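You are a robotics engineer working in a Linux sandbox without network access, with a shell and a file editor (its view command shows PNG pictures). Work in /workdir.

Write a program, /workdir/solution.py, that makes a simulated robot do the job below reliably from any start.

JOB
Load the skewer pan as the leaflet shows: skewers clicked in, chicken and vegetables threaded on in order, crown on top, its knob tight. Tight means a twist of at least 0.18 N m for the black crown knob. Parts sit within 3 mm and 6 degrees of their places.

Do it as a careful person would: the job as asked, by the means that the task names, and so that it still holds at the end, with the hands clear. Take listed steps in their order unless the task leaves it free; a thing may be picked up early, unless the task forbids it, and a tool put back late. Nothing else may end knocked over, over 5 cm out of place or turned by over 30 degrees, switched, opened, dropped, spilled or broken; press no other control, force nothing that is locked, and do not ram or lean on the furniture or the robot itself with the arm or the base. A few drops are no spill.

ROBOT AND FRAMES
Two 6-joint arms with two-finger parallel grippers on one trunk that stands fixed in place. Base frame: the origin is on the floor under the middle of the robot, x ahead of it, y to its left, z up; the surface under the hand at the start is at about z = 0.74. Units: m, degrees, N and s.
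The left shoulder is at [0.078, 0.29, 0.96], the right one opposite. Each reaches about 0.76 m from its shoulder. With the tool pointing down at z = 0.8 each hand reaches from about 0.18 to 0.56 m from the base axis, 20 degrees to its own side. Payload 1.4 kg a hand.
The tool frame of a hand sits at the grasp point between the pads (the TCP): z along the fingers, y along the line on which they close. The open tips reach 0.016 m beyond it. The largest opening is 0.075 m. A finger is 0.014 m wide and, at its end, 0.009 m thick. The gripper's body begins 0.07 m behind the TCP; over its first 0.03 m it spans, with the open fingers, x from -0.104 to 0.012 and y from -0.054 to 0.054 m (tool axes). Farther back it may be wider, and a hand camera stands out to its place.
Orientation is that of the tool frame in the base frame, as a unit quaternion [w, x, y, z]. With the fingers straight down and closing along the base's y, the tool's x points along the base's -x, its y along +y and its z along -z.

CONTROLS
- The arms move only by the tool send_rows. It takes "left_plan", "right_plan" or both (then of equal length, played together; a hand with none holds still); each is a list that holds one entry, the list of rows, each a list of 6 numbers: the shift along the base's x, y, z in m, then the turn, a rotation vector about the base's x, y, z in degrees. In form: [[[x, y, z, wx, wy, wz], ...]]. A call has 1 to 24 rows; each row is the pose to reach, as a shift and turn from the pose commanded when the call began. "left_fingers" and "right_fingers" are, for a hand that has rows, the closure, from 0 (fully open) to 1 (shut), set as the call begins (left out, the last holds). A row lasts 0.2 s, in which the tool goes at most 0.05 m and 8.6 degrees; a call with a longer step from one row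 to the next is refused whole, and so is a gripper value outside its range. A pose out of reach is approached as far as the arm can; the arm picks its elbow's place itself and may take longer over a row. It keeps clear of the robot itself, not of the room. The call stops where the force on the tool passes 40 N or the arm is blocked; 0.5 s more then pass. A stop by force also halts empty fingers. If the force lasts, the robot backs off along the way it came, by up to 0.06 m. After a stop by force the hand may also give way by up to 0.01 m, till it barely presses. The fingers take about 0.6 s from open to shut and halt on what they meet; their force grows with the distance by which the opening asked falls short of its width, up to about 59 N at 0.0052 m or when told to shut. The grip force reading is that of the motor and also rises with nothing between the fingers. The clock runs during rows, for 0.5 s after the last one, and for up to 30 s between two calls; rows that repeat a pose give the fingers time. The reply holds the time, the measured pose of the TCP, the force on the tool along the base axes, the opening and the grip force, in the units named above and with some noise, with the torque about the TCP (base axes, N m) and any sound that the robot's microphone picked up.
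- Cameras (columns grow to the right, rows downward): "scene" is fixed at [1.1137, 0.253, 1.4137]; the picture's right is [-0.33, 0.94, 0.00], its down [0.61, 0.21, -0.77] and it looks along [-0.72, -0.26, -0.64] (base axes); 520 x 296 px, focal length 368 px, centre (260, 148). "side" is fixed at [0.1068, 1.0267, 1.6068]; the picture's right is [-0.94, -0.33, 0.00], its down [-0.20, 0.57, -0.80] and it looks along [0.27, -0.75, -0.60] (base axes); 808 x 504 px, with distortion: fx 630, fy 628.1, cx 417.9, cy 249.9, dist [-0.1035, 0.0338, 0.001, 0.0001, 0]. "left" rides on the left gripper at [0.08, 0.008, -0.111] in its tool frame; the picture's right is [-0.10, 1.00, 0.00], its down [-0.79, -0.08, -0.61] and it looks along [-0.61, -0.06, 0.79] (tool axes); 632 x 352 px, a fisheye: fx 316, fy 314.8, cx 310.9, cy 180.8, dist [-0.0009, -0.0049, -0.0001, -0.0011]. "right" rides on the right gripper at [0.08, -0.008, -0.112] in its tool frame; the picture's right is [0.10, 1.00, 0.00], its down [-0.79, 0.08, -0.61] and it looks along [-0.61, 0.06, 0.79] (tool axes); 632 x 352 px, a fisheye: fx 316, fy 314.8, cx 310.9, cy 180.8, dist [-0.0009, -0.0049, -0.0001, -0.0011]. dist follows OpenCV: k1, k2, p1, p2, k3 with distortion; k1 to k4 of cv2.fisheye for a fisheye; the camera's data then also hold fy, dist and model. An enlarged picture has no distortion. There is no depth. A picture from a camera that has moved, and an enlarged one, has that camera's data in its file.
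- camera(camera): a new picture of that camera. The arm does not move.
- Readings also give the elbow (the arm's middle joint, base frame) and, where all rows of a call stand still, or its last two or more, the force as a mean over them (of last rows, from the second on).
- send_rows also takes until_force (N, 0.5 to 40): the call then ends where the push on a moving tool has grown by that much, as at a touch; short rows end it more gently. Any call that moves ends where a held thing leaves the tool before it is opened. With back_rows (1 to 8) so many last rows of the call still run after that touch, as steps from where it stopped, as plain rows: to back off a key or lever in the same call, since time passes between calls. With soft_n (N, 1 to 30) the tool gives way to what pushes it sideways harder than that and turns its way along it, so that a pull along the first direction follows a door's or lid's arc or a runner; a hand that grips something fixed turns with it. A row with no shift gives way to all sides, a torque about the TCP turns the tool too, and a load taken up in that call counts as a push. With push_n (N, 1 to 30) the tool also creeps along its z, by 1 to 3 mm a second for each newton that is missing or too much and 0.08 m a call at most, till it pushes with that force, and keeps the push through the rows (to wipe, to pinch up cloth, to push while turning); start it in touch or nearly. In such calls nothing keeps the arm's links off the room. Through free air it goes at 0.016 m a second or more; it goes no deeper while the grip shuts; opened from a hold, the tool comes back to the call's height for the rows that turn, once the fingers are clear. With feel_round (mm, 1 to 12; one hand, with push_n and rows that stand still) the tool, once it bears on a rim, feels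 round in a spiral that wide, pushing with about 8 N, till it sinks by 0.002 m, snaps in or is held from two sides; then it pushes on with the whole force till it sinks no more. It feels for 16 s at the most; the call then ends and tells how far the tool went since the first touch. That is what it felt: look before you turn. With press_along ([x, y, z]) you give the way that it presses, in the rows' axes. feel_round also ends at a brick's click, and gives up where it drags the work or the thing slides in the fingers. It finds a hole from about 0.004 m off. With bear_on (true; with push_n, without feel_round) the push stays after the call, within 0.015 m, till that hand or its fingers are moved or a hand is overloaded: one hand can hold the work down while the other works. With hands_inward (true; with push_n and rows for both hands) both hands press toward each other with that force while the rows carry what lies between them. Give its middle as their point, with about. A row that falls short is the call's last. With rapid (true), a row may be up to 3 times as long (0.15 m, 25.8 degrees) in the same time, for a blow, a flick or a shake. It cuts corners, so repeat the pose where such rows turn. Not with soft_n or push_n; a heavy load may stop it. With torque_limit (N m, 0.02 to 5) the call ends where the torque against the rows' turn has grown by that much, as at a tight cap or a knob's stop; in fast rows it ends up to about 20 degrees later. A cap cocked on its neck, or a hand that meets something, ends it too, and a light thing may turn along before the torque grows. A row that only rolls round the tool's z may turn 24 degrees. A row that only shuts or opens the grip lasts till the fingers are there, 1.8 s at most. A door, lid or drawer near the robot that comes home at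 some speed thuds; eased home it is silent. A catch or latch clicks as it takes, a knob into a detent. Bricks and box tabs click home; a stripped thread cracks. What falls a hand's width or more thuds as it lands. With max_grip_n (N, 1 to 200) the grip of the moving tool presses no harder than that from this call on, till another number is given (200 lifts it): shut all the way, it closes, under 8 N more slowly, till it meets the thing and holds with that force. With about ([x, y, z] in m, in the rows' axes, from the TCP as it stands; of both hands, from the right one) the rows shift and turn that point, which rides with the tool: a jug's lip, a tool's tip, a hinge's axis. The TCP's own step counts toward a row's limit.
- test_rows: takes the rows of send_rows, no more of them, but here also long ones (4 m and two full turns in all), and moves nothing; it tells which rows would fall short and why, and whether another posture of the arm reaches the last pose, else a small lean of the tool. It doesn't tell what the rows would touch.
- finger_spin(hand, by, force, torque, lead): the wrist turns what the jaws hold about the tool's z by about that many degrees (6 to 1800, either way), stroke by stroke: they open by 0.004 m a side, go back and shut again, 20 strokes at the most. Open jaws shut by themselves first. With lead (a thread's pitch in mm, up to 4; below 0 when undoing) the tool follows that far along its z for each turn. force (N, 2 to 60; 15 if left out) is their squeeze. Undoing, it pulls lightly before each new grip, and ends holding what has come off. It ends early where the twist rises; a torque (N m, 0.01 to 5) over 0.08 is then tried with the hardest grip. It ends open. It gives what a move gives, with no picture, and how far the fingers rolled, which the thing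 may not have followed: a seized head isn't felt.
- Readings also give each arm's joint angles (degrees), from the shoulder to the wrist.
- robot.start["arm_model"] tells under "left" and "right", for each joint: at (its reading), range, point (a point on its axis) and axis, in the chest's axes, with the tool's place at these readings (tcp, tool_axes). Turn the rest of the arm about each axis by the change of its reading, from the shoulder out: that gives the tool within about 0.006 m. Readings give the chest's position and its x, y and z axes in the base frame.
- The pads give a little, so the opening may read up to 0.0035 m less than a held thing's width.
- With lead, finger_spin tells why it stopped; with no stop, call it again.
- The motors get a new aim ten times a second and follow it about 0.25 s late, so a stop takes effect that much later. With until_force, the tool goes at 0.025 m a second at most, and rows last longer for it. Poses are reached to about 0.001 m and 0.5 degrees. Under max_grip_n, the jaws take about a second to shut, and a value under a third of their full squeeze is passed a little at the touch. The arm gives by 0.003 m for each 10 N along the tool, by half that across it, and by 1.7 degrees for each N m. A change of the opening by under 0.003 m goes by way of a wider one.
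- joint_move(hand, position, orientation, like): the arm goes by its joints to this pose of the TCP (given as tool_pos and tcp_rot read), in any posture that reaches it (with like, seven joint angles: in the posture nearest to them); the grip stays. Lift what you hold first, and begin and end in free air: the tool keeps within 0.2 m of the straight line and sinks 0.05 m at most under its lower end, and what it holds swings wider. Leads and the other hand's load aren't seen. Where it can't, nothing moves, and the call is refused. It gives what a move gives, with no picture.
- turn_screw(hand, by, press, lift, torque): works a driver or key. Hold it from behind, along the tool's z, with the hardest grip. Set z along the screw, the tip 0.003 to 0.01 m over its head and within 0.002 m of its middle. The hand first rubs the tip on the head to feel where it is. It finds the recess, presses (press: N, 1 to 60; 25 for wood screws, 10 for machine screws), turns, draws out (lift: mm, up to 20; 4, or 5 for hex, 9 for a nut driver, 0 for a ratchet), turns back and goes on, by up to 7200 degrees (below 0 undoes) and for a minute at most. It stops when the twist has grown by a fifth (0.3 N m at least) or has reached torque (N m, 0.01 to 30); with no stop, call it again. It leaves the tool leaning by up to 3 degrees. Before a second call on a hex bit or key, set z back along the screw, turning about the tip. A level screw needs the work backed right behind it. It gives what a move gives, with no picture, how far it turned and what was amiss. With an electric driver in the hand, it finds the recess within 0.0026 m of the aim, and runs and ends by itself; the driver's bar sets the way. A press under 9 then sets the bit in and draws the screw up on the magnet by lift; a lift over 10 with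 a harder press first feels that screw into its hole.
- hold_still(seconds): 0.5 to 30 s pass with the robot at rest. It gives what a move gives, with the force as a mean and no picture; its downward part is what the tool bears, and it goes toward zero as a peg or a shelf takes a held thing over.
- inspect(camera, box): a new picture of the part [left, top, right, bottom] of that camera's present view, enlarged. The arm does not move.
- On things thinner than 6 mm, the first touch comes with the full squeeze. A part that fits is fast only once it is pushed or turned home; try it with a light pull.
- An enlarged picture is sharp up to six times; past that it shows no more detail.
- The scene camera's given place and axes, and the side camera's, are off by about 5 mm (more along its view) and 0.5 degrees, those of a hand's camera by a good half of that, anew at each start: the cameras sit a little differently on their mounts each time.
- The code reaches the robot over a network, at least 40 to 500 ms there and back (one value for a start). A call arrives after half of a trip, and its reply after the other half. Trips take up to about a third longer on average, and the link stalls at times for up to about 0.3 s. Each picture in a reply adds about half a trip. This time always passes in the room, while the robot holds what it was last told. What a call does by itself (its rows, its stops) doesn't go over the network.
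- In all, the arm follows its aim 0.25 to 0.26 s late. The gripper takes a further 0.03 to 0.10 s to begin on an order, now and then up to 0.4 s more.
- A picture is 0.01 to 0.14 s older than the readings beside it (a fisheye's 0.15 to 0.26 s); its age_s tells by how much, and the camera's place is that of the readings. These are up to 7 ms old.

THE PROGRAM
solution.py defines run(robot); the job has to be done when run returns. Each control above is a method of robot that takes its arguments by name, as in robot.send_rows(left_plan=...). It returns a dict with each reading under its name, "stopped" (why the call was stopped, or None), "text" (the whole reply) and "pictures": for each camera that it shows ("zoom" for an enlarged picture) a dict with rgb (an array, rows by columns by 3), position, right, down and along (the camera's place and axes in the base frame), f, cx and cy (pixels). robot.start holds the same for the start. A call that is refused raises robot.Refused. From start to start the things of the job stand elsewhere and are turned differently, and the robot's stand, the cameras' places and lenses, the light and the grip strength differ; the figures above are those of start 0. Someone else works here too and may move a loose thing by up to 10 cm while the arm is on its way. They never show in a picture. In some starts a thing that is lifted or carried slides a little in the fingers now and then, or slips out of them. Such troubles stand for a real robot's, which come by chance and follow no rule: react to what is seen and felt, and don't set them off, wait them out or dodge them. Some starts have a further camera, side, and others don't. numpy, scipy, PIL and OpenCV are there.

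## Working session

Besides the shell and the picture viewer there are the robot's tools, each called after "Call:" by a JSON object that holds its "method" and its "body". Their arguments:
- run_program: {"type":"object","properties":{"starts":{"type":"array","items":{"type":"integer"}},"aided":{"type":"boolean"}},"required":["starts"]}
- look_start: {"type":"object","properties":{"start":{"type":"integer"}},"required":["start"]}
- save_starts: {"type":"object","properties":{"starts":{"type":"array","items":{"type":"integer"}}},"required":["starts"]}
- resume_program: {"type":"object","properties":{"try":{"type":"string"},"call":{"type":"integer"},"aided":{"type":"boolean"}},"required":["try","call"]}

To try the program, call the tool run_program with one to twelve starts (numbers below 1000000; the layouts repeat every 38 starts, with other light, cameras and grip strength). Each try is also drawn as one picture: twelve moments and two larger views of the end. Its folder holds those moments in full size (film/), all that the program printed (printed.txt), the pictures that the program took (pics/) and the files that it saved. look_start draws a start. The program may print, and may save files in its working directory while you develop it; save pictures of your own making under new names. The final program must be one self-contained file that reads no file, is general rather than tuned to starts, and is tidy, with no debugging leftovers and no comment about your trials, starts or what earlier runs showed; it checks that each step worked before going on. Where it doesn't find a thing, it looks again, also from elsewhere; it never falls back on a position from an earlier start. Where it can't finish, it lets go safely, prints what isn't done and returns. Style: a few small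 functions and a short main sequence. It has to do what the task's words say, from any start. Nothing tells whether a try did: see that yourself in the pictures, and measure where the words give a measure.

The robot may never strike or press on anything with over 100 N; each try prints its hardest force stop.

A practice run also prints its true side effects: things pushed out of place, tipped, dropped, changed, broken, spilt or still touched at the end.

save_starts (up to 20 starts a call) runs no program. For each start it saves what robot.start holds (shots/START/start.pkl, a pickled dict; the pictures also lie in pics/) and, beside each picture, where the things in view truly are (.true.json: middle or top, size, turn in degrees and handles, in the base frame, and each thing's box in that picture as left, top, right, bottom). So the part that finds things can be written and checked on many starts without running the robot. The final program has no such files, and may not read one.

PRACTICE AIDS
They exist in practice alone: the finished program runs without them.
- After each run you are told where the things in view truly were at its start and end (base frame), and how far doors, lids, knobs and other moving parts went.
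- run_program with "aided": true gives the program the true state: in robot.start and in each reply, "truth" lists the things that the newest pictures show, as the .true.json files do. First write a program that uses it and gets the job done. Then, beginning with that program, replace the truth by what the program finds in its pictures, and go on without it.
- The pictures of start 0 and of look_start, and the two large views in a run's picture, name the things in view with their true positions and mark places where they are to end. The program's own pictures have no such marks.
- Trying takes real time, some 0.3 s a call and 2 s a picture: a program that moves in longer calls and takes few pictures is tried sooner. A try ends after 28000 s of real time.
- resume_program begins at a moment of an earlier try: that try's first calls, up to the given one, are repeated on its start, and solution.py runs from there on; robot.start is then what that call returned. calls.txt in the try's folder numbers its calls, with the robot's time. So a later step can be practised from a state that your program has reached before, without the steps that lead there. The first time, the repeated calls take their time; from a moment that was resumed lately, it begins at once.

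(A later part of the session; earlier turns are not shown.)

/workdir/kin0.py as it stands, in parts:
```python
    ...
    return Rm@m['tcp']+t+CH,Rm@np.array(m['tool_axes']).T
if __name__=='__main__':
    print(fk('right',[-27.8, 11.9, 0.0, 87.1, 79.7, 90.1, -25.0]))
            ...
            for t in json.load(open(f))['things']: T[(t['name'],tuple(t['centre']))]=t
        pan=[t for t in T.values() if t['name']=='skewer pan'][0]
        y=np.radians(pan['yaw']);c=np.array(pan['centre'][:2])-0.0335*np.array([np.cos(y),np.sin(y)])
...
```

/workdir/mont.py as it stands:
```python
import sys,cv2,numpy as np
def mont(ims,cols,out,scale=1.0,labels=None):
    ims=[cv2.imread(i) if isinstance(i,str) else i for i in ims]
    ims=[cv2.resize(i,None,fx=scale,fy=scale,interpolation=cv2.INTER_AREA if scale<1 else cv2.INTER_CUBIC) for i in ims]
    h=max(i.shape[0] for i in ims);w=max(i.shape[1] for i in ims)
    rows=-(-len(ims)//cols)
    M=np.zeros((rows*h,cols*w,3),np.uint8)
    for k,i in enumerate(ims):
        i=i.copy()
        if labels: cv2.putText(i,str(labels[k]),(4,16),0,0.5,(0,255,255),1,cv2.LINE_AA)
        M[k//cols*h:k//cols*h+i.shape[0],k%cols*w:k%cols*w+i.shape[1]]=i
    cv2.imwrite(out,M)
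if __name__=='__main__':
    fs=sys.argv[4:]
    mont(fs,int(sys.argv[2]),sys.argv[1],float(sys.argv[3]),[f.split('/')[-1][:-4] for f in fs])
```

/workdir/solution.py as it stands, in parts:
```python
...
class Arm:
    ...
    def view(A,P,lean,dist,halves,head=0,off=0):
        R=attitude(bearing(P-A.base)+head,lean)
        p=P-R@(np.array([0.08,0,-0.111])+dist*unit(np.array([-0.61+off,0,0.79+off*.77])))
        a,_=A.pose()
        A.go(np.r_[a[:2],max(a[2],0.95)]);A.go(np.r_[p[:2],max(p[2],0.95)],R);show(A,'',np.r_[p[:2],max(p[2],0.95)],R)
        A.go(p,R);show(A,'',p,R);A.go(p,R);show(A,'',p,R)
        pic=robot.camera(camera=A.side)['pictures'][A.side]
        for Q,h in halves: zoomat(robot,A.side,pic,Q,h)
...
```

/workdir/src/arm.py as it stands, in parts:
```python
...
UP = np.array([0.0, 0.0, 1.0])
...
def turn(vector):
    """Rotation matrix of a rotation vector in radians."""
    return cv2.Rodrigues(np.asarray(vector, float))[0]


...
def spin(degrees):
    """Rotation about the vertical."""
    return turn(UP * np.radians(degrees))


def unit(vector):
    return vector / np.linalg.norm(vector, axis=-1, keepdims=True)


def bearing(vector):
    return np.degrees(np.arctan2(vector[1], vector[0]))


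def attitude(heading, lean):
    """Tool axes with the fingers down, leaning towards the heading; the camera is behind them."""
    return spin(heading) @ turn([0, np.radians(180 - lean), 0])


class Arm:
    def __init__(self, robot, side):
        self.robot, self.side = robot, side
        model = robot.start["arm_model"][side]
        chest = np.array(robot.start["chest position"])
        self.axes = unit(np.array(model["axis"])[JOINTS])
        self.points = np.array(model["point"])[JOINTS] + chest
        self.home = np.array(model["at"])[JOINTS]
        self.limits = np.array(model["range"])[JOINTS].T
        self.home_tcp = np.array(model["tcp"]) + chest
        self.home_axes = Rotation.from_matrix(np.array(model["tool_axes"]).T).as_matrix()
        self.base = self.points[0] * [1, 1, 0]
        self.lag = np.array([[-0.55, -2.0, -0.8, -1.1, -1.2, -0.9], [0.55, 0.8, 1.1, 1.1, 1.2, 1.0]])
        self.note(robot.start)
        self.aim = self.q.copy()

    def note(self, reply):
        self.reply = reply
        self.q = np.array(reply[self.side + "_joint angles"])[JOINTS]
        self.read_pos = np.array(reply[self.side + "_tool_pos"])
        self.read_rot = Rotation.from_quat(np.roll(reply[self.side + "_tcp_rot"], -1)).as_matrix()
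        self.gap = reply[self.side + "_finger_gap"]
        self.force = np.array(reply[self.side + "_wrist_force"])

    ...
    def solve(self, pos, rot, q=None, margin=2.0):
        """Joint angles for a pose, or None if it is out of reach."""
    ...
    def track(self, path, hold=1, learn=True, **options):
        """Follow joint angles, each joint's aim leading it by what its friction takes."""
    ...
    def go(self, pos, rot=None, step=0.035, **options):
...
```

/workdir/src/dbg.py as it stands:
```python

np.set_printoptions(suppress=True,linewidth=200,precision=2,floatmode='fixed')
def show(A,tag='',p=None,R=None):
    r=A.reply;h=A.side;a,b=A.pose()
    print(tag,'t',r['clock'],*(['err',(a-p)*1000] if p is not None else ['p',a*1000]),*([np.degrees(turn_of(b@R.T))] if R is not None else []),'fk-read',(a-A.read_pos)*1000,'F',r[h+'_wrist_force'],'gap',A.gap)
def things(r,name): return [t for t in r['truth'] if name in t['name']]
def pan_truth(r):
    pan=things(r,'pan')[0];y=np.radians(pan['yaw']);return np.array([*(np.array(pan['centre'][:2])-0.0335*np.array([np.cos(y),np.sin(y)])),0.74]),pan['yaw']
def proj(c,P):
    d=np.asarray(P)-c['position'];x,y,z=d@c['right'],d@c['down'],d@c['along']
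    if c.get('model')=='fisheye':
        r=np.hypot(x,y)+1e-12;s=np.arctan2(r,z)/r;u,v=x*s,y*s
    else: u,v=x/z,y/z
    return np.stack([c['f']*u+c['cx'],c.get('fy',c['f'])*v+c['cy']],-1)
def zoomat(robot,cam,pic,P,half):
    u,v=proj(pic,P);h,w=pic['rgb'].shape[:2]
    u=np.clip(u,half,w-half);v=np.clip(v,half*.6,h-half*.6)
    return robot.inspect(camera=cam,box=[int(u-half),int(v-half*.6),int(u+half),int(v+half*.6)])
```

View /workdir/pics/m.png

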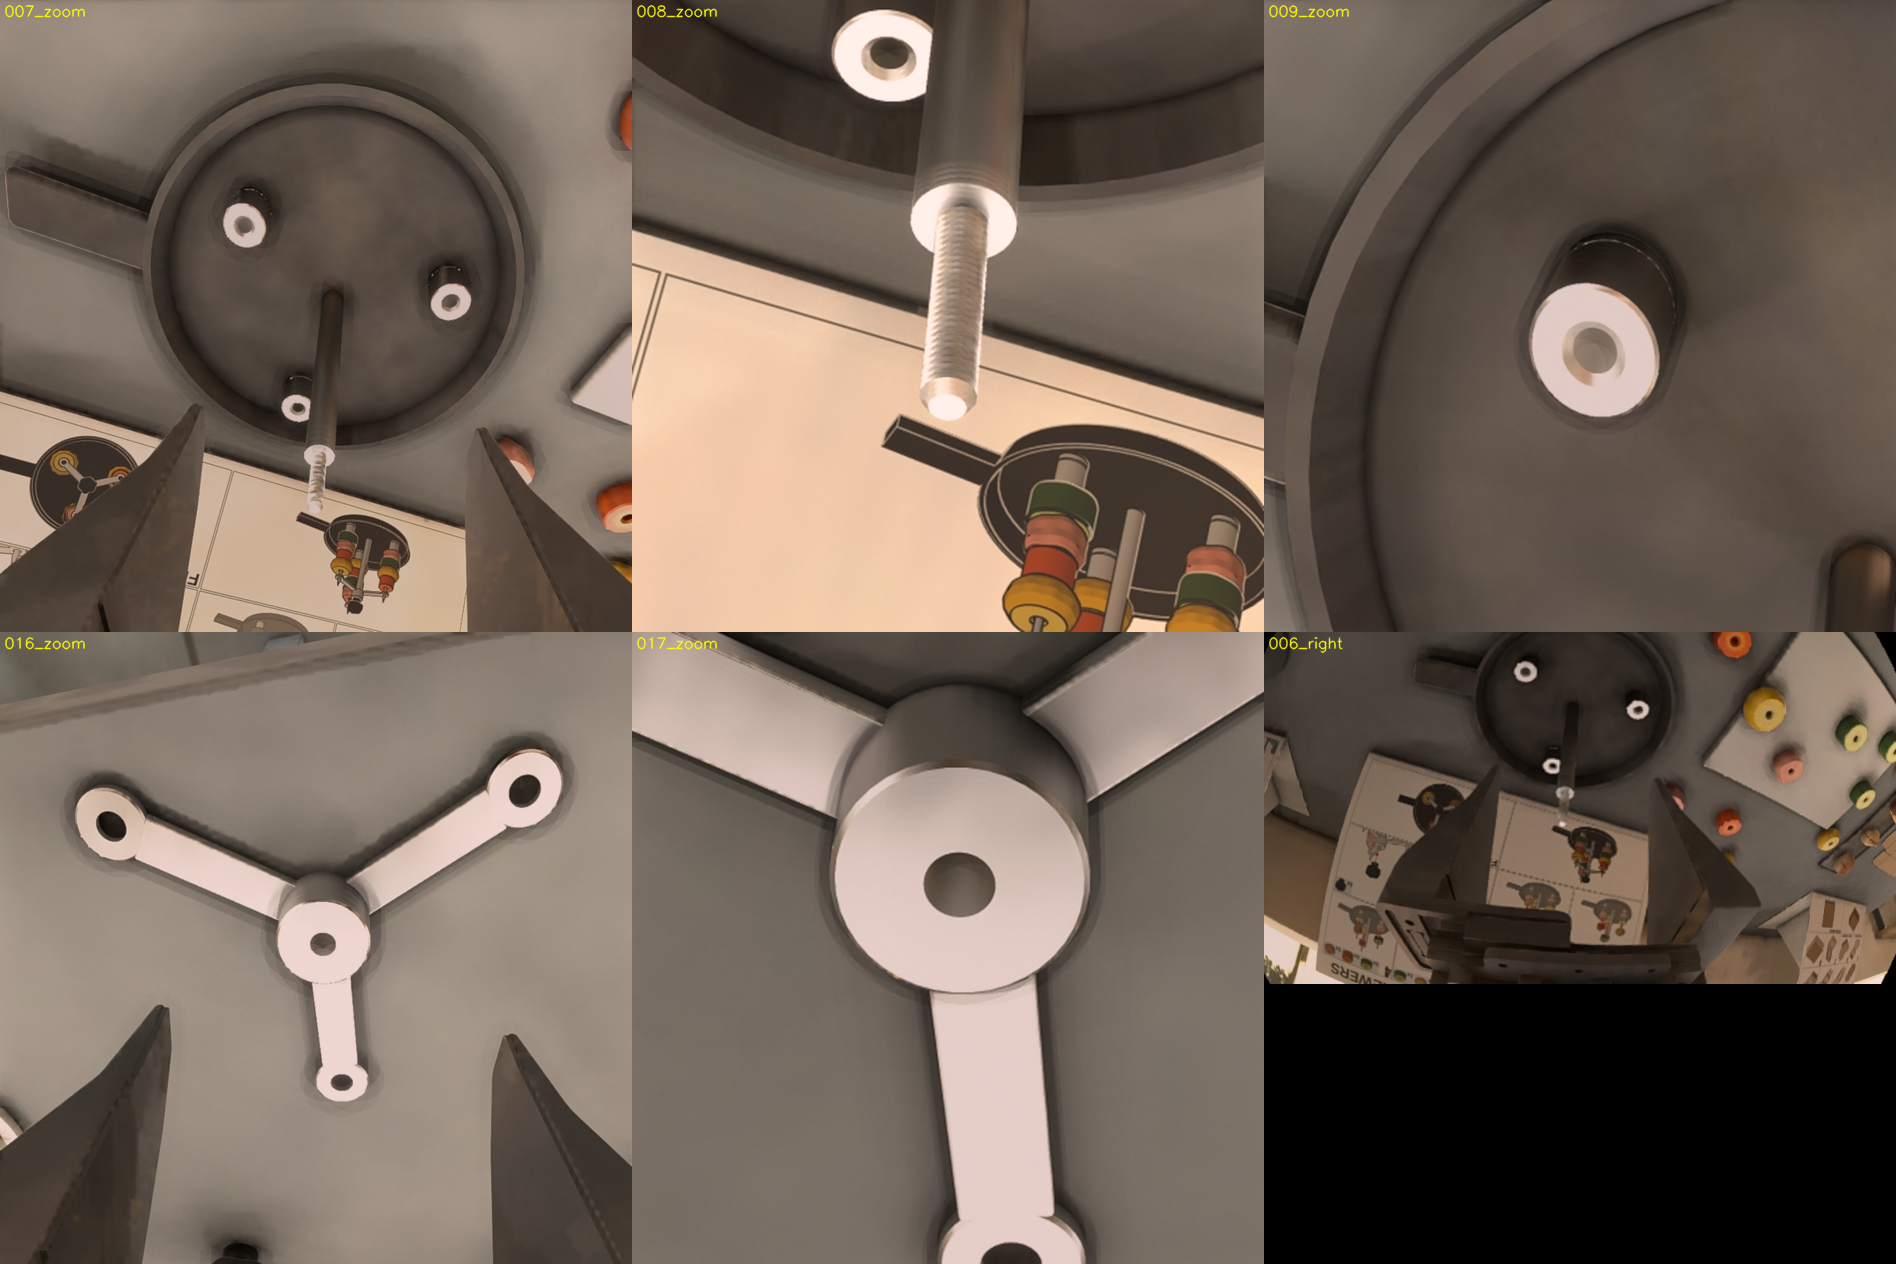

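View /workdir/pics/m2.png

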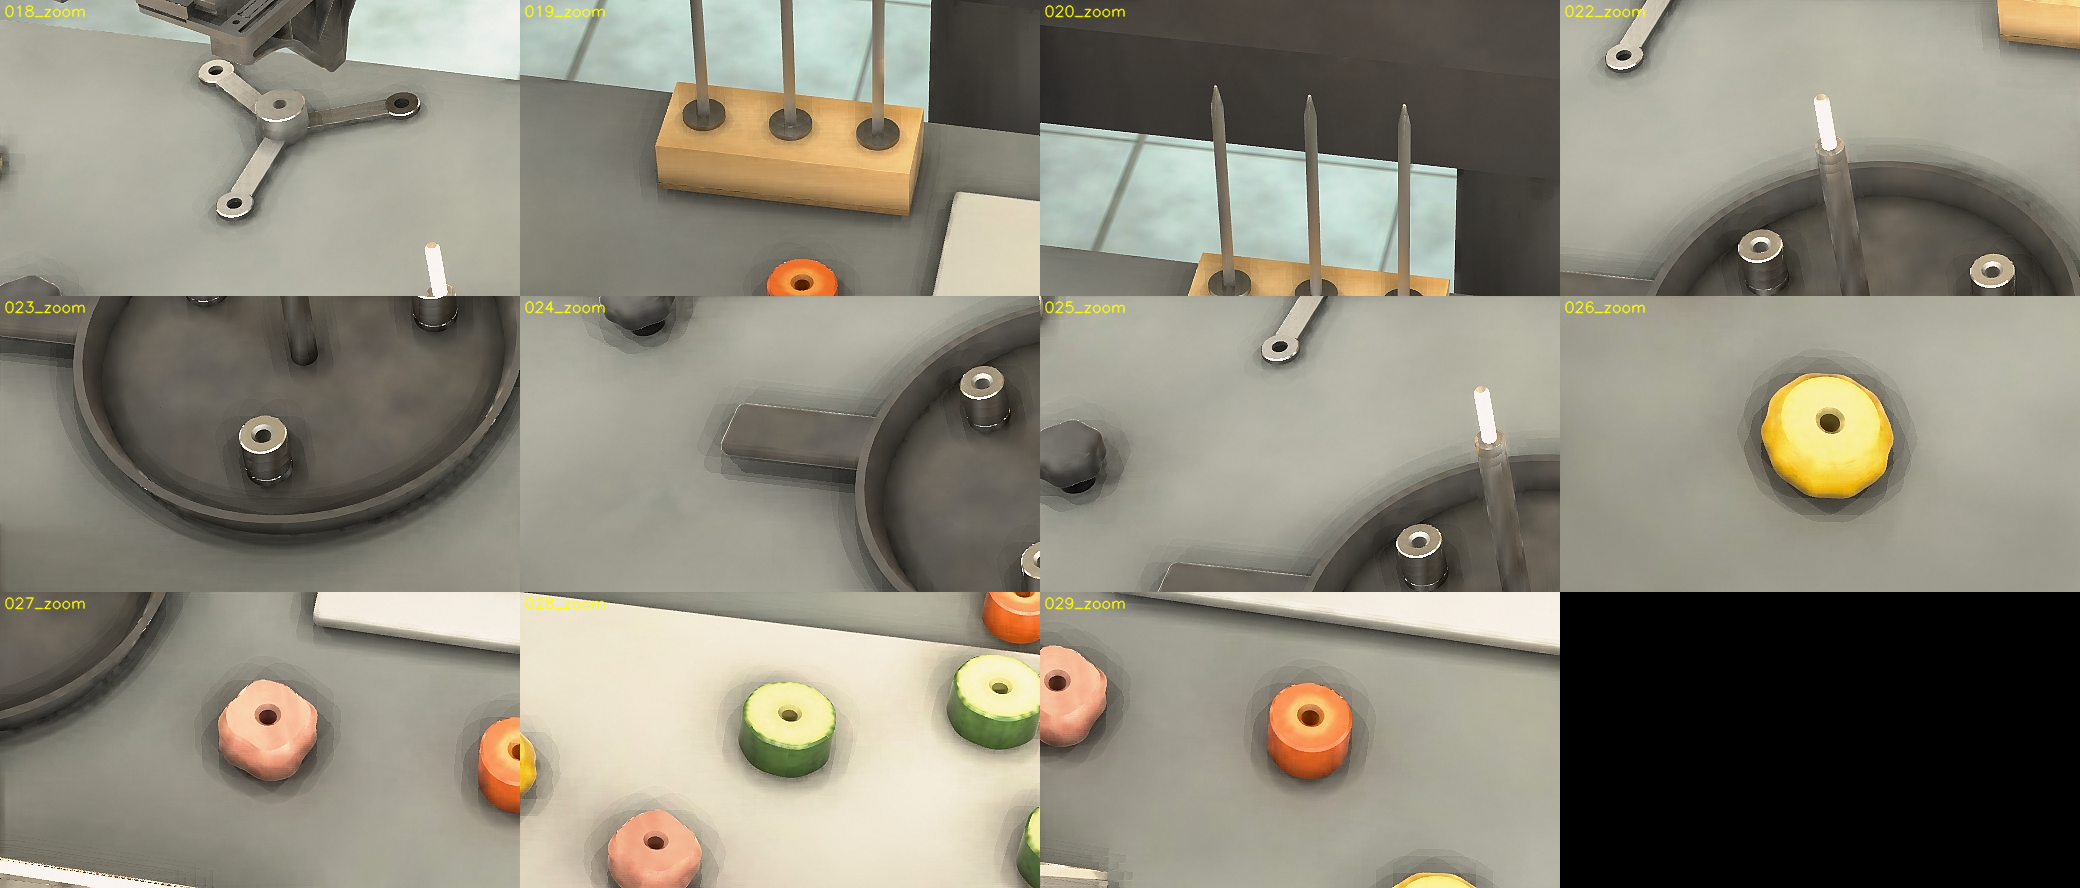

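```bash
cd /workdir; cat > src/vis.py <<'E'


class View:
    """A picture with the pose of its camera; axes holds right, down and along as columns."""

    def __init__(self, picture, pos=None, axes=None):
        self.rgb = np.asarray(picture["rgb"])
        self.pos = np.array(picture["position"]) if pos is None else pos
        given = np.column_stack([picture[key] for key in ("right", "down", "along")])
        self.axes = Rotation.from_matrix(given).as_matrix() if axes is None else axes
        self.f = np.array([picture["f"], picture.get("fy", picture["f"])])
        self.centre = np.array([picture["cx"], picture["cy"]]) - 0.5
        self.fisheye = picture["dist"] if picture.get("model") == "fisheye" else None
        self.size = np.array(self.rgb.shape[1::-1])
        self.slopes = {}

    def pixels(self, points):
        local = (points - self.pos) @ self.axes
        if self.fisheye is None:
            return local[..., :2] / np.maximum(local[..., 2:], 1e-3) * self.f + self.centre
        off = np.linalg.norm(local[..., :2], axis=-1, keepdims=True) + 1e-9
        angle = np.arctan2(off, local[..., 2:])
        angle = angle * np.polyval([*self.fisheye[::-1], 1], angle ** 2)
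        return local[..., :2] / off * angle * self.f + self.centre

    def rays(self, pixels):
        flat = (np.asarray(pixels, float) - self.centre) / self.f
        depth = np.ones_like(flat[..., :1])
        if self.fisheye is not None:
            off = np.linalg.norm(flat, axis=-1, keepdims=True) + 1e-9
            depth = off / np.tan(off / np.polyval([*self.fisheye[::-1], 1], off ** 2))
        return unit(np.concatenate([flat, depth], -1)) @ self.axes.T

    def at_height(self, pixels, height):
        rays = self.rays(pixels)
        return self.pos + rays * (height - self.pos[2]) / np.minimum(rays[..., 2:], -1e-3)

    def inside(self, pixels, border=2):
        return ((pixels > border) & (pixels < self.size - 1 - border)).all(-1)

    def slope(self, blur):
        """Colour gradients along columns and rows, in grey levels across a blurred step."""
        if blur not in self.slopes:
            soft = cv2.GaussianBlur(self.rgb.astype(np.float32), (0, 0), blur)
            self.slopes[blur] = [cv2.Sobel(soft, -1, dx, 1 - dx) * (0.3 * np.hypot(blur, 1)) for dx in (1, 0)]
        return self.slopes[blur]

    def edge_strength(self, pixels, normals, blur):
        """How strongly the colour changes across each normal, and not along the edge."""
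        gx, gy = (sample(image, pixels) for image in self.slope(blur))
        nx, ny = normals[..., :1], normals[..., 1:]
        across, along = (np.sqrt(np.mean(g * g, -1)) for g in (gx * nx + gy * ny, gy * nx - gx * ny))
        return np.maximum(across - along, 0)

    def outline(self, points, tangents):
        pixels = self.pixels(points)
        way = self.pixels(points + 1e-4 * tangents) - pixels
        return pixels, unit(way[..., ::-1] * [1, -1] + 1e-12)


def sample(image, pixels):
    flat = pixels.reshape(-1, 2).astype(np.float32)
    padded = np.resize(flat, (-(-len(flat) // 1024), 1024, 2))
    values = cv2.remap(image, padded, None, cv2.INTER_LINEAR)
    return values.reshape(-1, *image.shape[2:])[:len(flat)].reshape(*pixels.shape[:-1], *image.shape[2:])


def ring(centre, radius, count, first=0.0, last=360.0):
    """Edge samples (point and tangent) of a level arc."""
    angle = np.radians(first + (last - first) * (np.arange(count) + 0.5) / count)
    out = np.column_stack([np.cos(angle), np.sin(angle), 0 * angle])
    return np.stack([centre + radius * out, np.cross(UP, out)], 1)


def line(first, last, count):
    first, last = np.array(first, float), np.array(last, float)
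    share = (np.arange(count)[:, None] + 0.5) / count
    return np.stack([first + share * (last - first), 0 * share + unit(last - first)], 1)


def flanks(eye, axis, profile, count):
    """Edge samples of both sides of an upright cone or rod; profile is two pairs of radius and height."""
    side = unit(np.cross(UP, axis - eye))
    return np.vstack([line(*[axis + way * r * side + z * UP for r, z in profile], count) for way in (-1, 1)])


def find_edges(view, points, tangents, reach, blur):
    """For each sample: its normal, the nearby edge's pixel and a weight."""
    pixels, normals = view.outline(points, tangents)
    offsets = np.linspace(-reach, reach, 25)
    strength = view.edge_strength(pixels[:, None] + offsets[:, None] * normals[:, None], normals[:, None], blur)
    middle = strength[:, 1:-1]
    peaks = np.where((middle >= strength[:, :-2]) & (middle > strength[:, 2:]), middle, 0)
    best = np.argmax(np.sqrt(peaks) * np.exp(-(offsets[1:-1] / reach) ** 2), 1)
    a, b, c = (strength[np.arange(len(best)), best + k] for k in range(3))
    offset = offsets[best + 1] + reach / 24 * np.clip((a - c) / np.minimum(a - 2 * b + c, -1e-6), -1, 1)
    height = peaks[np.arange(len(best)), best] * view.inside(pixels)
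    return normals, pixels + offset[:, None] * normals, height ** 2 / (height ** 2 + 36)
E
cat > dev.py <<'E'
import pickle,json,glob,sys,os
exec(open('/workdir/src/arm.py').read()+open('/workdir/src/vis.py').read())
from mont import mont
np.set_printoptions(suppress=True,linewidth=200,precision=2,floatmode='fixed')
def truth(i):
    T={}
    for f in glob.glob(f'/workdir/shots/{i}/pics/*.true.json'):
        for t in json.load(open(f))['things']: T[(t['name'],tuple(t['centre']))]=t
    return list(T.values())
def start(i): return pickle.load(open(f'/workdir/shots/{i}/start.pkl','rb'))
def pan_truth(T):
    pan=[t for t in T if t['name']=='skewer pan'][0]
    y=np.radians(pan['yaw']);return np.r_[np.array(pan['centre'][:2])-0.0335*np.array([np.cos(y),np.sin(y)]),0.74],pan['yaw']
def load(f):
    f=f.replace('.png','').replace('.json','')
    d=json.load(open(f+'.json'));d={k:np.array(v) if isinstance(v,list) else v for k,v in d.items()}
    d['rgb']=cv2.imread(f+'.png')[:,:,::-1].copy();return d
def draw(view,pts,scale=2,im=None,col=(0,255,0)):
    if im is None: im=cv2.resize(view.rgb[:,:,::-1],None,fx=scale,fy=scale,interpolation=cv2.INTER_CUBIC)
    px=view.pixels(pts) if pts.shape[-1]==3 else pts
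    for u,v in np.clip((px+.5)*scale-.5,-99,9999): cv2.circle(im,(int(u*16),int(v*16)),14,col,-1,cv2.LINE_AA,4)
    return im
E
cat > g1.py <<'E'
from dev import *
# bundle-fit pan geometry: hand-picked points first, then edges
d='runs/009_start11/pics/'
v=View(load(d+'007_zoom'));c,yaw=pan_truth(truth(11))
so=lambda R,z:np.array([[R*np.cos(a),R*np.sin(a),z] for a in np.radians([-30,90,210])])
P=np.vstack([so(0.062,0.026),[[0,0,0.138],[0,0,0.163],[0,0,0.004]]]);uv=np.array([[244,225],[296,407],[450,301],[319,455],[316,509],[332,296]])
f=lambda x:(v.pixels(P@(turn(x[3:])@spin(yaw)).T+c+x[:3])-uv).ravel()
x0=least_squares(f,np.zeros(6)).x;print(f(x0),x0[:3]*1000,np.degrees(x0[3:]))
names='Rs zs ro rc rimi rimz zsh rp rst ztop rtop floor'.split()
g0=np.array([.062,.026,.01,.005,.093,.022,.138,.006,.003,.163,.002,.004])
def model(g,eye):
    Rs,zs,ro,rc,rimi,rimz,zsh,rp,rst,ztop,rtop,fl=g;O=np.zeros(3)
    M=[ring(UP*rimz,.098,80),ring(UP*rimz,rimi,80),ring(UP*zsh,rp,24),ring(UP*ztop,rtop,12),flanks(eye,O,[(rp,.03),(rp,zsh)],20),flanks(eye,O,[(rst,zsh+.008),(rst,ztop-.003)],8)]
    for s in so(Rs,zs): M+=[ring(s,ro,30),ring(s,rc,16)]
    return np.vstack(M)
hv=[View(load(d+n+'_zoom')) for n in ('007','008','009')];sv=[View(load(d+n+'_zoom')) for n in ('022','023','024','025')]
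uv2=[(0,[720-0,0])]
P2=np.array([[0,0,.163],so(.062,.026)[0],so(.062,.026)[2]]);uv2=np.array([[262,98],[200,244],[432,269]])
f=lambda x:np.r_[(sv[0].pixels(P2@(spin(yaw)).T+c+x)-uv2).ravel(),x*300]
x1=least_squares(f,np.zeros(3)).x;print(f(x1),x1*1000)
X=np.r_[x0,x1,0,0,0,g0]
def pts(X,v):
    x=X[:6] if v in hv else X[6:12];R=turn(x[3:])@spin(yaw);t=c+x[:3]
    M=model(X[12:],(v.pos-t)@R)@R.T;return M[:,0]+t,M[:,1]
for reach in (10,8,6,4,3,3,2,2):
    E=[find_edges(v,*pts(X,v),reach*(2 if v in hv[1:] else 1),1.0) for v in hv+sv]
    def f(X): return np.concatenate([np.sqrt(w)*np.sum((v.pixels(pts(X,v)[0])-e)*n,1) for v,(n,e,w) in zip(hv+sv,E)]+[(X[12:]-g0)*200,X[9:11]*500,[X[21]*1e5-.163e5]])
    X=least_squares(f,X,loss='cauchy',f_scale=reach/5,x_scale=1e-3).x
print(X[:3]*1000,np.degrees(X[3:6]),X[6:9]*1000,np.degrees(X[9:12]));print(dict(zip(names,(X[12:]*1000).round(2).tolist())))
mont([draw(v,pts(X,v)[0],1) for v in hv+sv[:3]],3,'pics/m.png')
E
python3 g1.py
```

```text
[ 0.53 -1.94  0.61 -0.40 -0.99 -1.49  0.37  3.98 -0.33 -2.61 -0.12  2.66] [ 3.90  5.30 -2.32] [ 1.67 -1.26 -2.01]
[-0.35 -5.67  1.45  3.69 -1.08  3.00 -3.35 -0.33 -0.53] [-11.18  -1.09  -1.76]
[ 0.51  4.83 -2.15] [ 1.71 -0.13 -1.82] [ 7.23  6.76 15.06] [-0.01  0.58 -0.06]
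{'Rs': 60.83, 'zs': 33.18, 'ro': 9.78, 'rc': 2.98, 'rimi': 94.03, 'rimz': 24.2, 'zsh': 136.8, 'rp': 5.89, 'rst': 2.93, 'ztop': 163.0, 'rtop': 3.05, 'floor': 4.0}
```

View /workdir/pics/m.png

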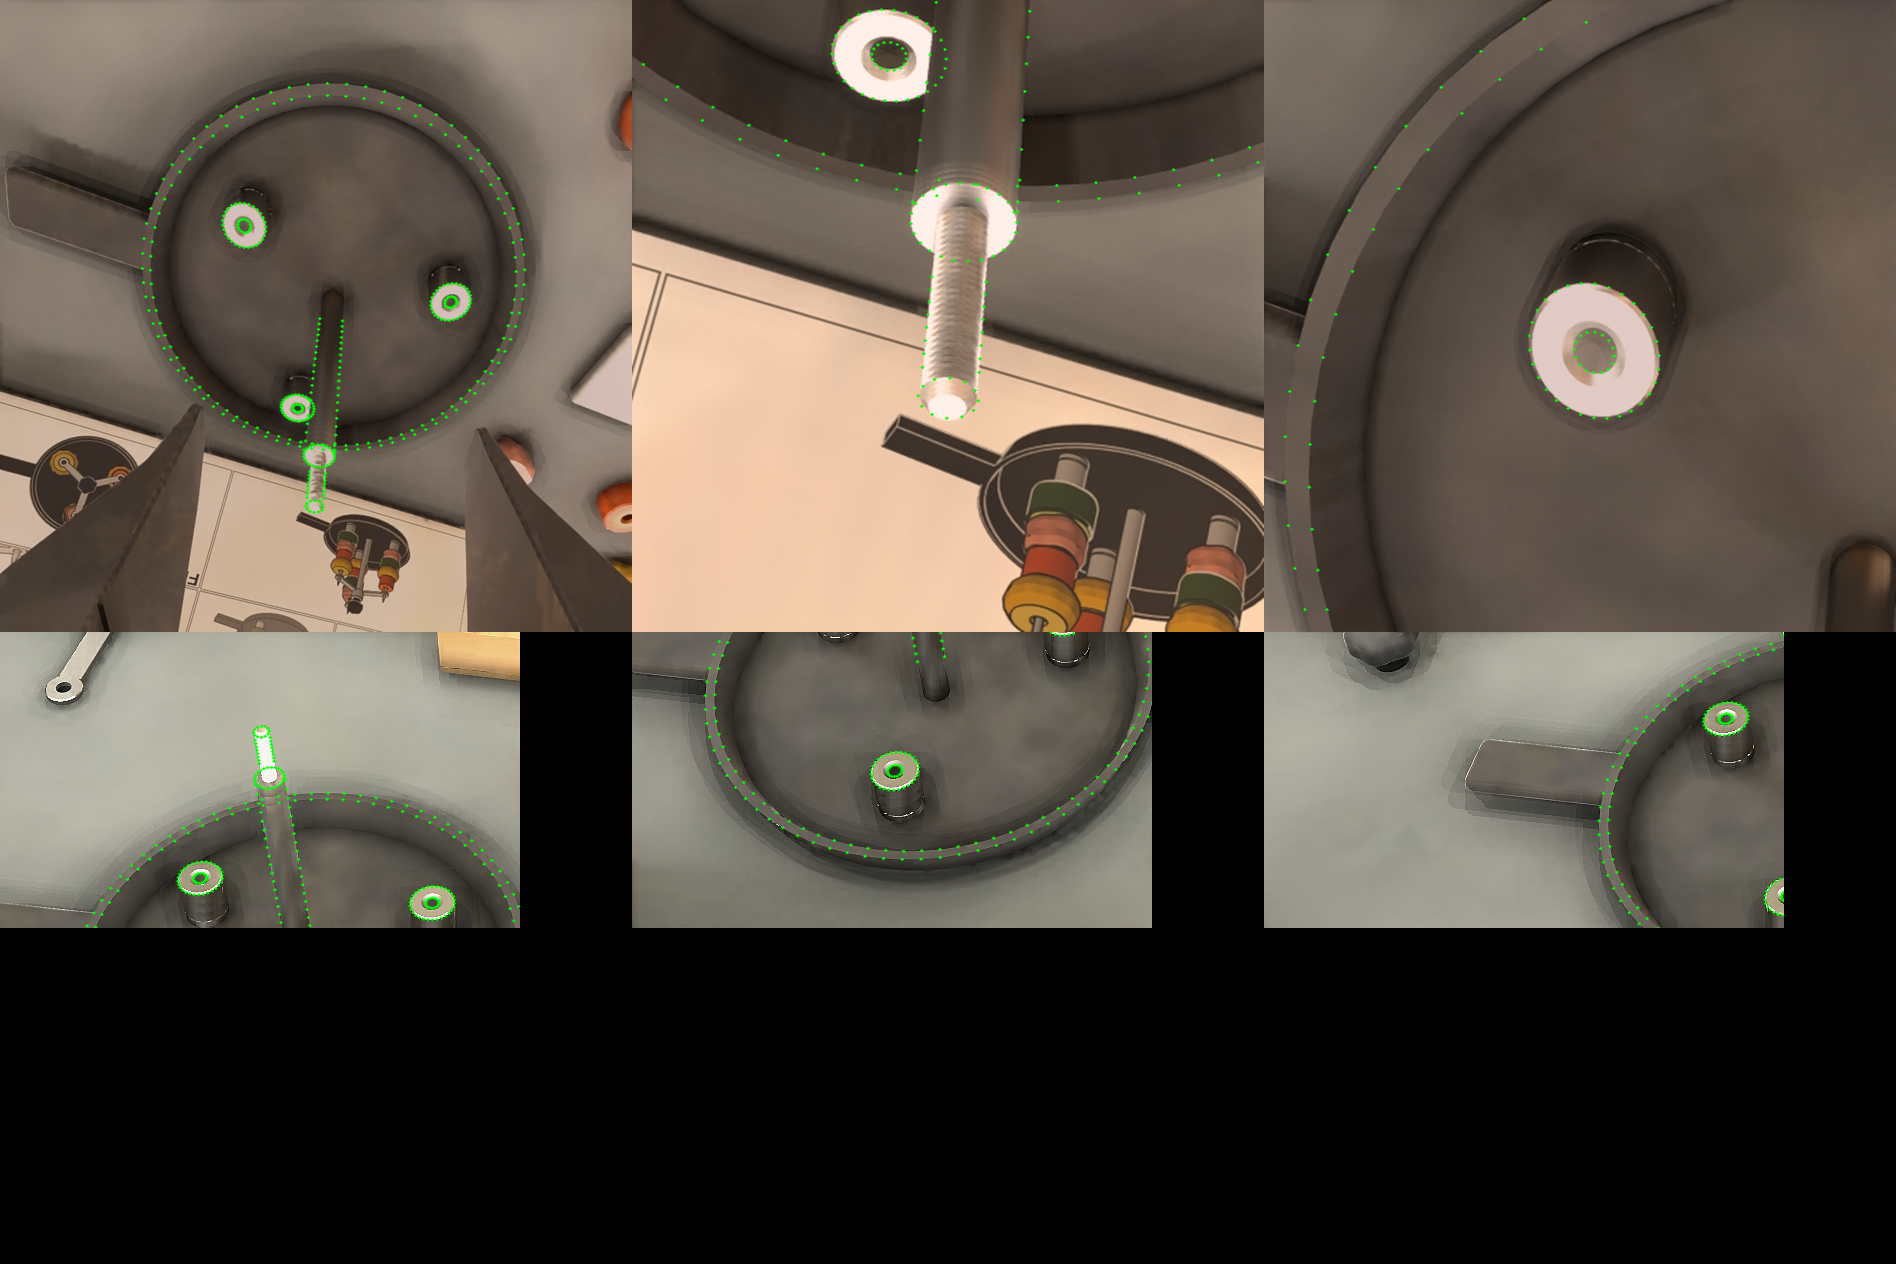

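```bash
cd /workdir; python3 - <<'E'
import re
s=open('g1.py').read()
s=s.replace("g0=np.array([.062,.026,.01,.005,.093,.022,.138,.006,.003,.163,.002,.004])","g0=np.array([.062,.030,.01,.0047,.096,.021,.136,.006,.003,.163,.002,.004])")
s=s.replace(".098,80",".1,80").replace("so(0.062,0.026),[[0,0,0.138]","so(0.062,0.03),[[0,0,0.136]").replace("so(.062,.026)","so(.062,.03)")
s=s.replace("ring(UP*ztop,rtop,12)","ring(UP*ztop,rtop,12),ring(UP*fl,rimi,40,bearing(eye)+130,bearing(eye)+230)")
s=s.replace("for reach in (10,8,6,4,3,3,2,2)","for reach in (6,4,3,3,2,2)")
s=s.replace("mont([draw(v,pts(X,v)[0],1) for v in hv+sv[:3]],3,'pics/m.png')","mont([draw(hv[1],pts(X,hv[1])[0],1),draw(sv[1],np.vstack([pts(X,sv[1])[0],(ring(0*UP,.1,80)[:,0]@turn(X[9:12]).T+c+X[6:9])]),2)],2,'pics/m.png')")
open('g1.py','w').write(s)
E
python3 g1.py
cat > g2.py <<'E'
from dev import *
d='runs/009_start11/pics/'
def gfit(views,model,g0,names,x0,prior=200,reaches=(8,6,4,3,3,2,2),fix={},rp=0):
    X=np.r_[x0,g0]
    def pts(X,v):
        R=turn(X[3:6]);t=X[:3];M=model(X[6:],(v.pos-t)@R)@R.T;return M[:,0]+t,M[:,1]
    pr=np.full(len(g0),prior*1.0)
    for k in fix: pr[names.index(k)]=1e6
    for reach in reaches:
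        E=[find_edges(v,*pts(X,v),reach,1.0) for v in views]
        f=lambda X:np.concatenate([np.sqrt(w)*np.sum((v.pixels(pts(X,v)[0])-e)*n,1) for v,(n,e,w) in zip(views,E)]+[np.clip((X[6:]-g0)*pr,-1e9,1e9),(X[3:5]-x0[3:5])*rp])
        X=least_squares(f,X,loss='soft_l1',f_scale=reach/8,x_scale=1e-3).x
    print(X[:3]*1000,np.degrees(X[3:6]),dict(zip(names,(X[6:]*1000).round(2).tolist())))
    return [draw(v,pts(X,v)[0],1 if v.size[0]>600 else 2) for v in views]
def pnp(v,P,uv,x0,rp=0):
    return least_squares(lambda x:np.r_[(v.pixels(P@turn(x[3:]).T+x[:3])-uv).ravel(),(x[3:5]-x0[3:5])*rp],x0).x
if __name__=='__main__':
  v=View(load(d+'016_zoom'));so=lambda R,z:np.array([[R*np.cos(a),R*np.sin(a),z] for a in np.radians([0,120,240])])
  x0=pnp(v,np.vstack([so(.062,.004),[0,0,.018]]),np.array([[341,450],[524,158],[111,194],[323,311]]),np.r_[.29,-.37,.74,0,0,0])
  def crown(g,eye):
    R,ze,ro,ri,zh,rh,rb,wa,za=g;M=[ring(UP*zh,rh,40),ring(UP*zh,rb,20)]
    for s in so(R,ze):
        u=unit(s*[1,1,0]);n=np.cross(UP,u);M+=[ring(s,ro,30,bearing(u)-130,bearing(u)+130),ring(s,ri,16)]+[line(u*.026+k*wa*n+UP*za,u*.052+k*wa*n+UP*za,8) for k in (-1,1)]
    return np.vstack(M)
  ims=gfit([v],crown,np.array([.062,.004,.009,.004,.018,.012,.0033,.006,.004]),'R ze ro ri zh rh rb wa za'.split(),x0,fix=['R','zh'])
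  vs=[View(load(d+n+'_zoom')) for n in ('019','020')]
  P=np.array([[0,k*.045,.032] for k in (-1,0,1)]);x0=pnp(vs[0],P,np.array([[184,114],[271,123],[358,133]]),np.r_[.248,-.122,.74,0,0,0],1e4)
  def block(g,eye):
    p,zc,rc,rs,zs,zt,rt,a,b,zb=g;M=[]
    for k in (-1,0,1):
        o=np.array([0,k*p,0]);M+=[ring(o+UP*zc,rc,24),flanks(eye,o,[(rs,zc+.015),(rs,zs)],20),flanks(eye,o,[(rs,zs),(rt,zt)],6),line(o+UP*zt+[0,-.0002,0],o+UP*zt+[0,.0002,0],2)]
    M+=[line([k*a,-b,zb],[k*a,b,zb],20) for k in (-1,1)]+[line([-a,k*b,zb],[a,k*b,zb],10) for k in (-1,1)]+[line([a,-b,0],[a,b,0],20)]
    return np.vstack(M)
  ims+=gfit(vs,block,np.array([.045,.032,.011,.003,.145,.157,.0005,.02,.065,.03]),'p zc rc rs zs zt rt a b zb'.split(),x0,fix=['p'],rp=1e3,reaches=(10,8,6,4,3,2,2))
  mont(ims,3,'pics/m2.png')
E
python3 g2.py
```

```text
[-0.46 -0.37  0.33  0.10 -0.16  0.40  0.63  1.42 -0.37 -1.17  0.11 -0.31] [ 2.89  5.06 -3.89] [ 1.31 -0.07 -2.08]
[ 0.08 -2.24  0.29  1.63 -0.45  1.12 -2.04  0.22  0.26] [-6.78  0.74  0.86]
[ 3.33  5.60 -3.43] [ 1.71 -0.13 -1.82] [-4.84  1.52  3.83] [-0.00  0.57 -0.09]
{'Rs': 62.07, 'zs': 29.36, 'ro': 10.0, 'rc': 4.8, 'rimi': 95.96, 'rimz': 20.03, 'zsh': 134.97, 'rp': 6.01, 'rst': 2.97, 'ztop': 163.0, 'rtop': 1.98, 'floor': -0.55}
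[ 264.26 -364.88  735.84] [ 0.94 -0.48 -6.08] {'R': 62.0, 'ze': 4.09, 'ro': 8.93, 'ri': 3.88, 'zh': 18.0, 'rh': 12.44, 'rb': 3.51, 'wa': 5.93, 'za': 3.85}
[ 245.05 -118.90  748.59] [0.06 0.03 0.52] {'p': 45.0, 'zc': 30.6, 'rc': 11.89, 'rs': 2.9, 'zs': 143.63, 'zt': 155.44, 'rt': 0.65, 'a': 25.21, 'b': 64.88, 'zb': 28.78}
```

View /workdir/pics/m.png

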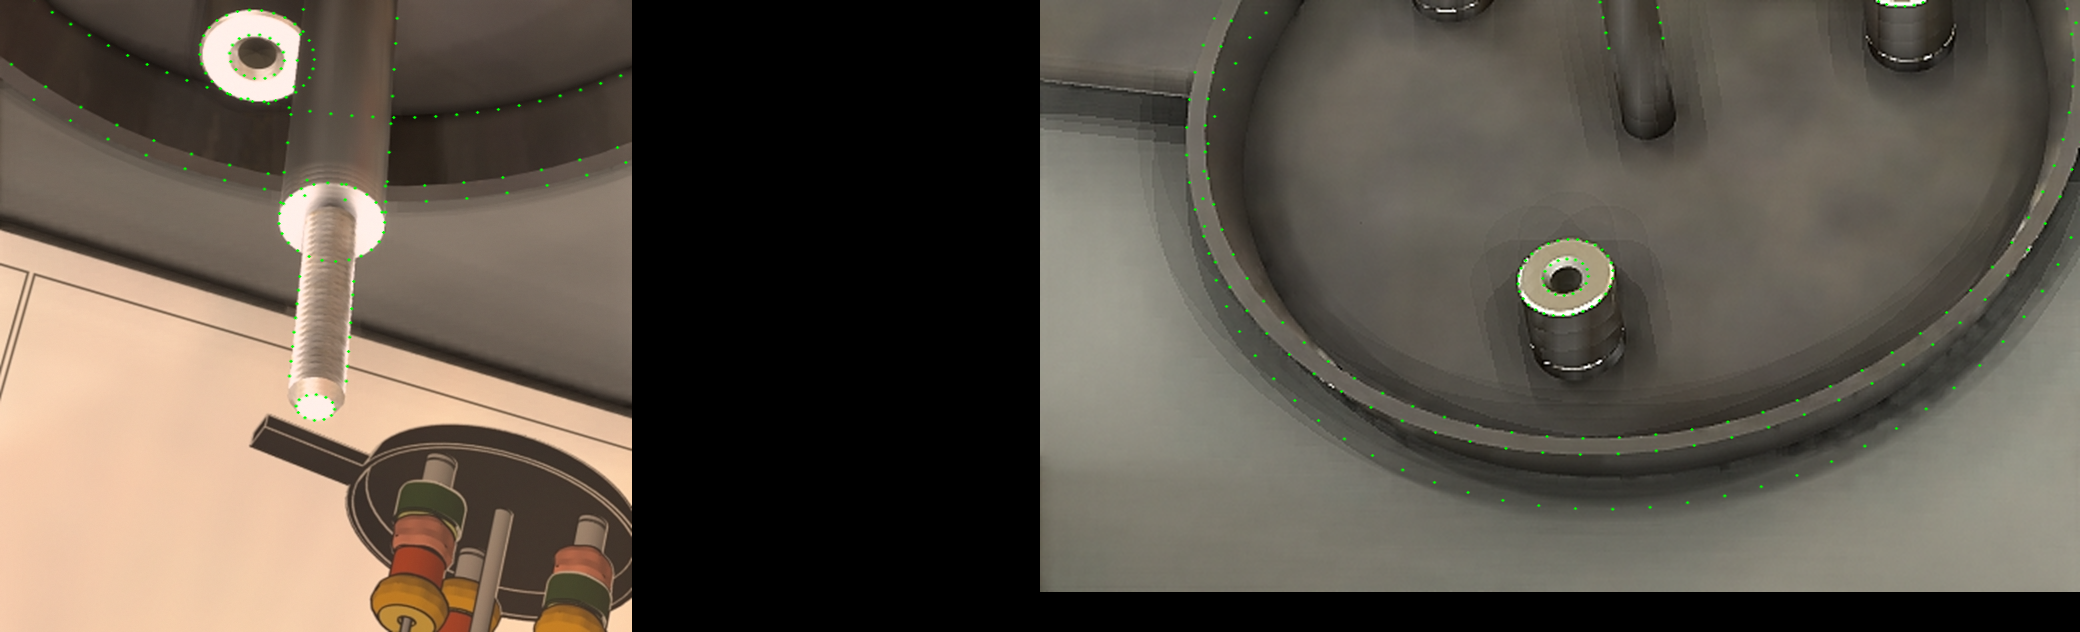

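View /workdir/pics/m2.png

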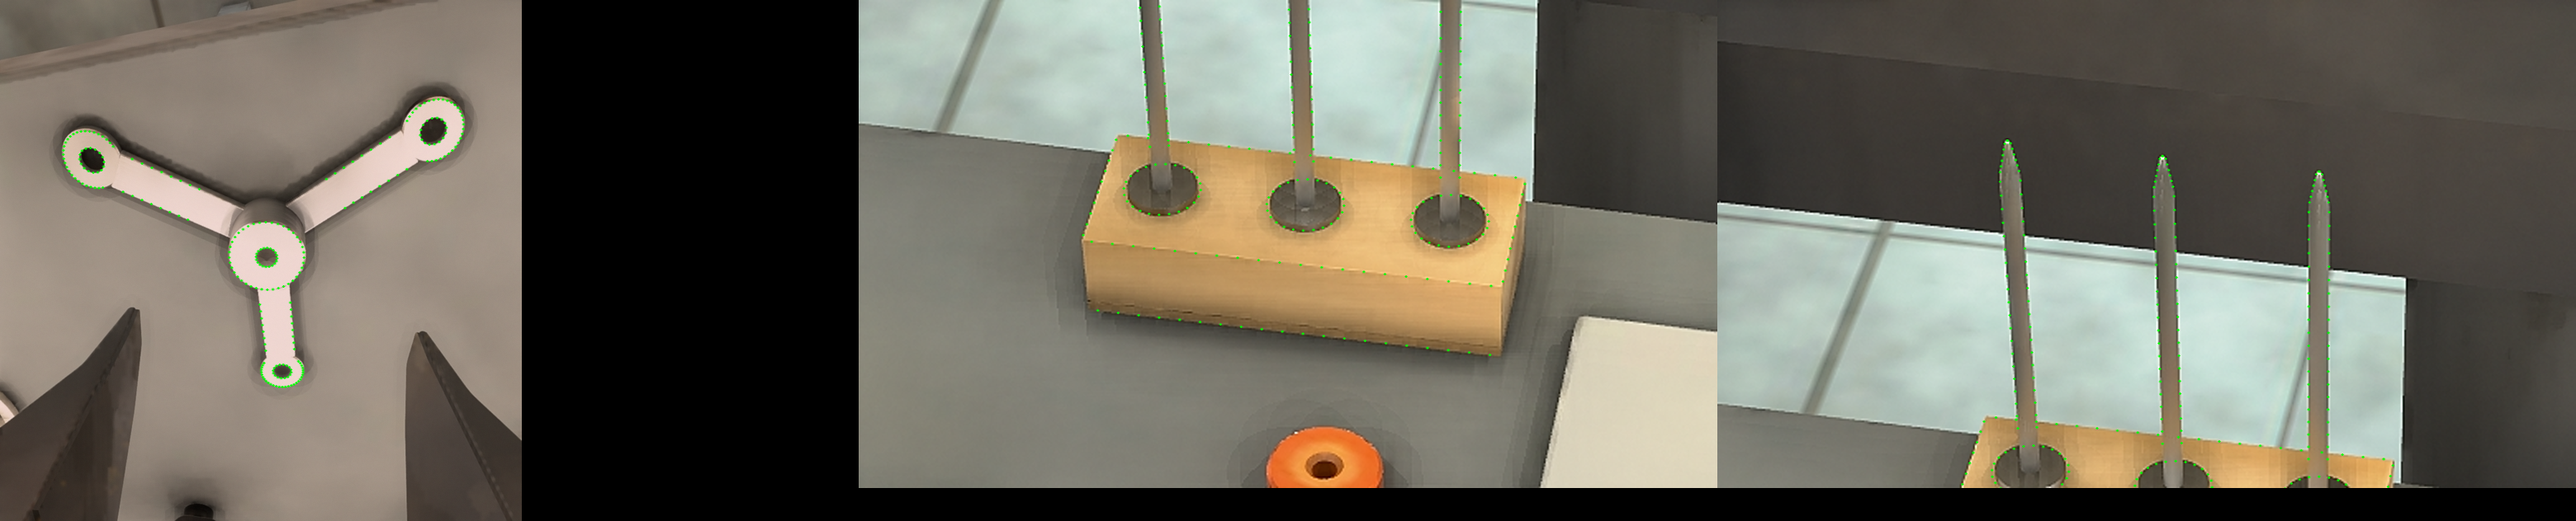

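```bash
cd /workdir
cat src/arm.py src/dbg.py > solution.py; cat >> solution.py <<'E'
import pickle
def run(robot):
    A=Arm(robot,'right');L=Arm(robot,'left');s=robot.start
    c,yaw=pan_truth(s);rng=np.random.default_rng(1);log=[];moves=[]
    for X in (A,L):
        def wrap(X=X,f=X.track):
            def g(path,**k):
                q0,a0,l0=X.q.copy(),X.aim.copy(),X.lag.copy();r=f(path,**k);moves.append((X.side,q0,a0,l0,path,X.aim.copy(),X.q.copy()));return r
            X.track=g
        wrap()
    def shot(X):
        r=robot.camera(camera=X.side);X.note(r)
        log.append((X.side,X.q.copy(),X.read_pos,X.read_rot,r['pictures'][X.side],X.aim.copy()))
    for X,N in ((A,26),(L,10)):
      n=0
      for _ in range(3000):
        lean=rng.uniform(0,40);head=bearing(c-X.base)+rng.uniform(-70,70);dist=rng.uniform(0.24,0.4)
        R=attitude(head,lean)
        p=c+[0,0,.04]-R@(np.array([0.08,0,-0.111])+dist*unit(np.array([-0.61+rng.uniform(.1,.3),rng.uniform(-.3,.3),0.9])))
        if p[2]<0.935 or p[2]>1.08 or X.solve(p,R,margin=6) is None or np.linalg.norm((p-X.base)[:2])<0.2: continue
        if abs(p[1])<0.03 or (p[1]>0)!=(X is L): 
            if X is A or p[1]<-0.03: continue
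        try: X.go(p,R,hold=2)
        except Trouble: continue
        shot(X);n+=1
        if n%9==0:
            for d in (1,-.7,-.7,-.7,.7,.7):
                X.track([X.q+d*np.array([.6,.6,-.6,1,1,1])],hold=2);shot(X)
        if n>=N: break
      if X is A: A.go(np.array([0.3,-0.4,1.0]),attitude(-20,10))
    pickle.dump((c,yaw,log,moves,s['arm_model'],s['chest position']),open('cal.pkl','wb'))
E
```

```text
(no output)
```

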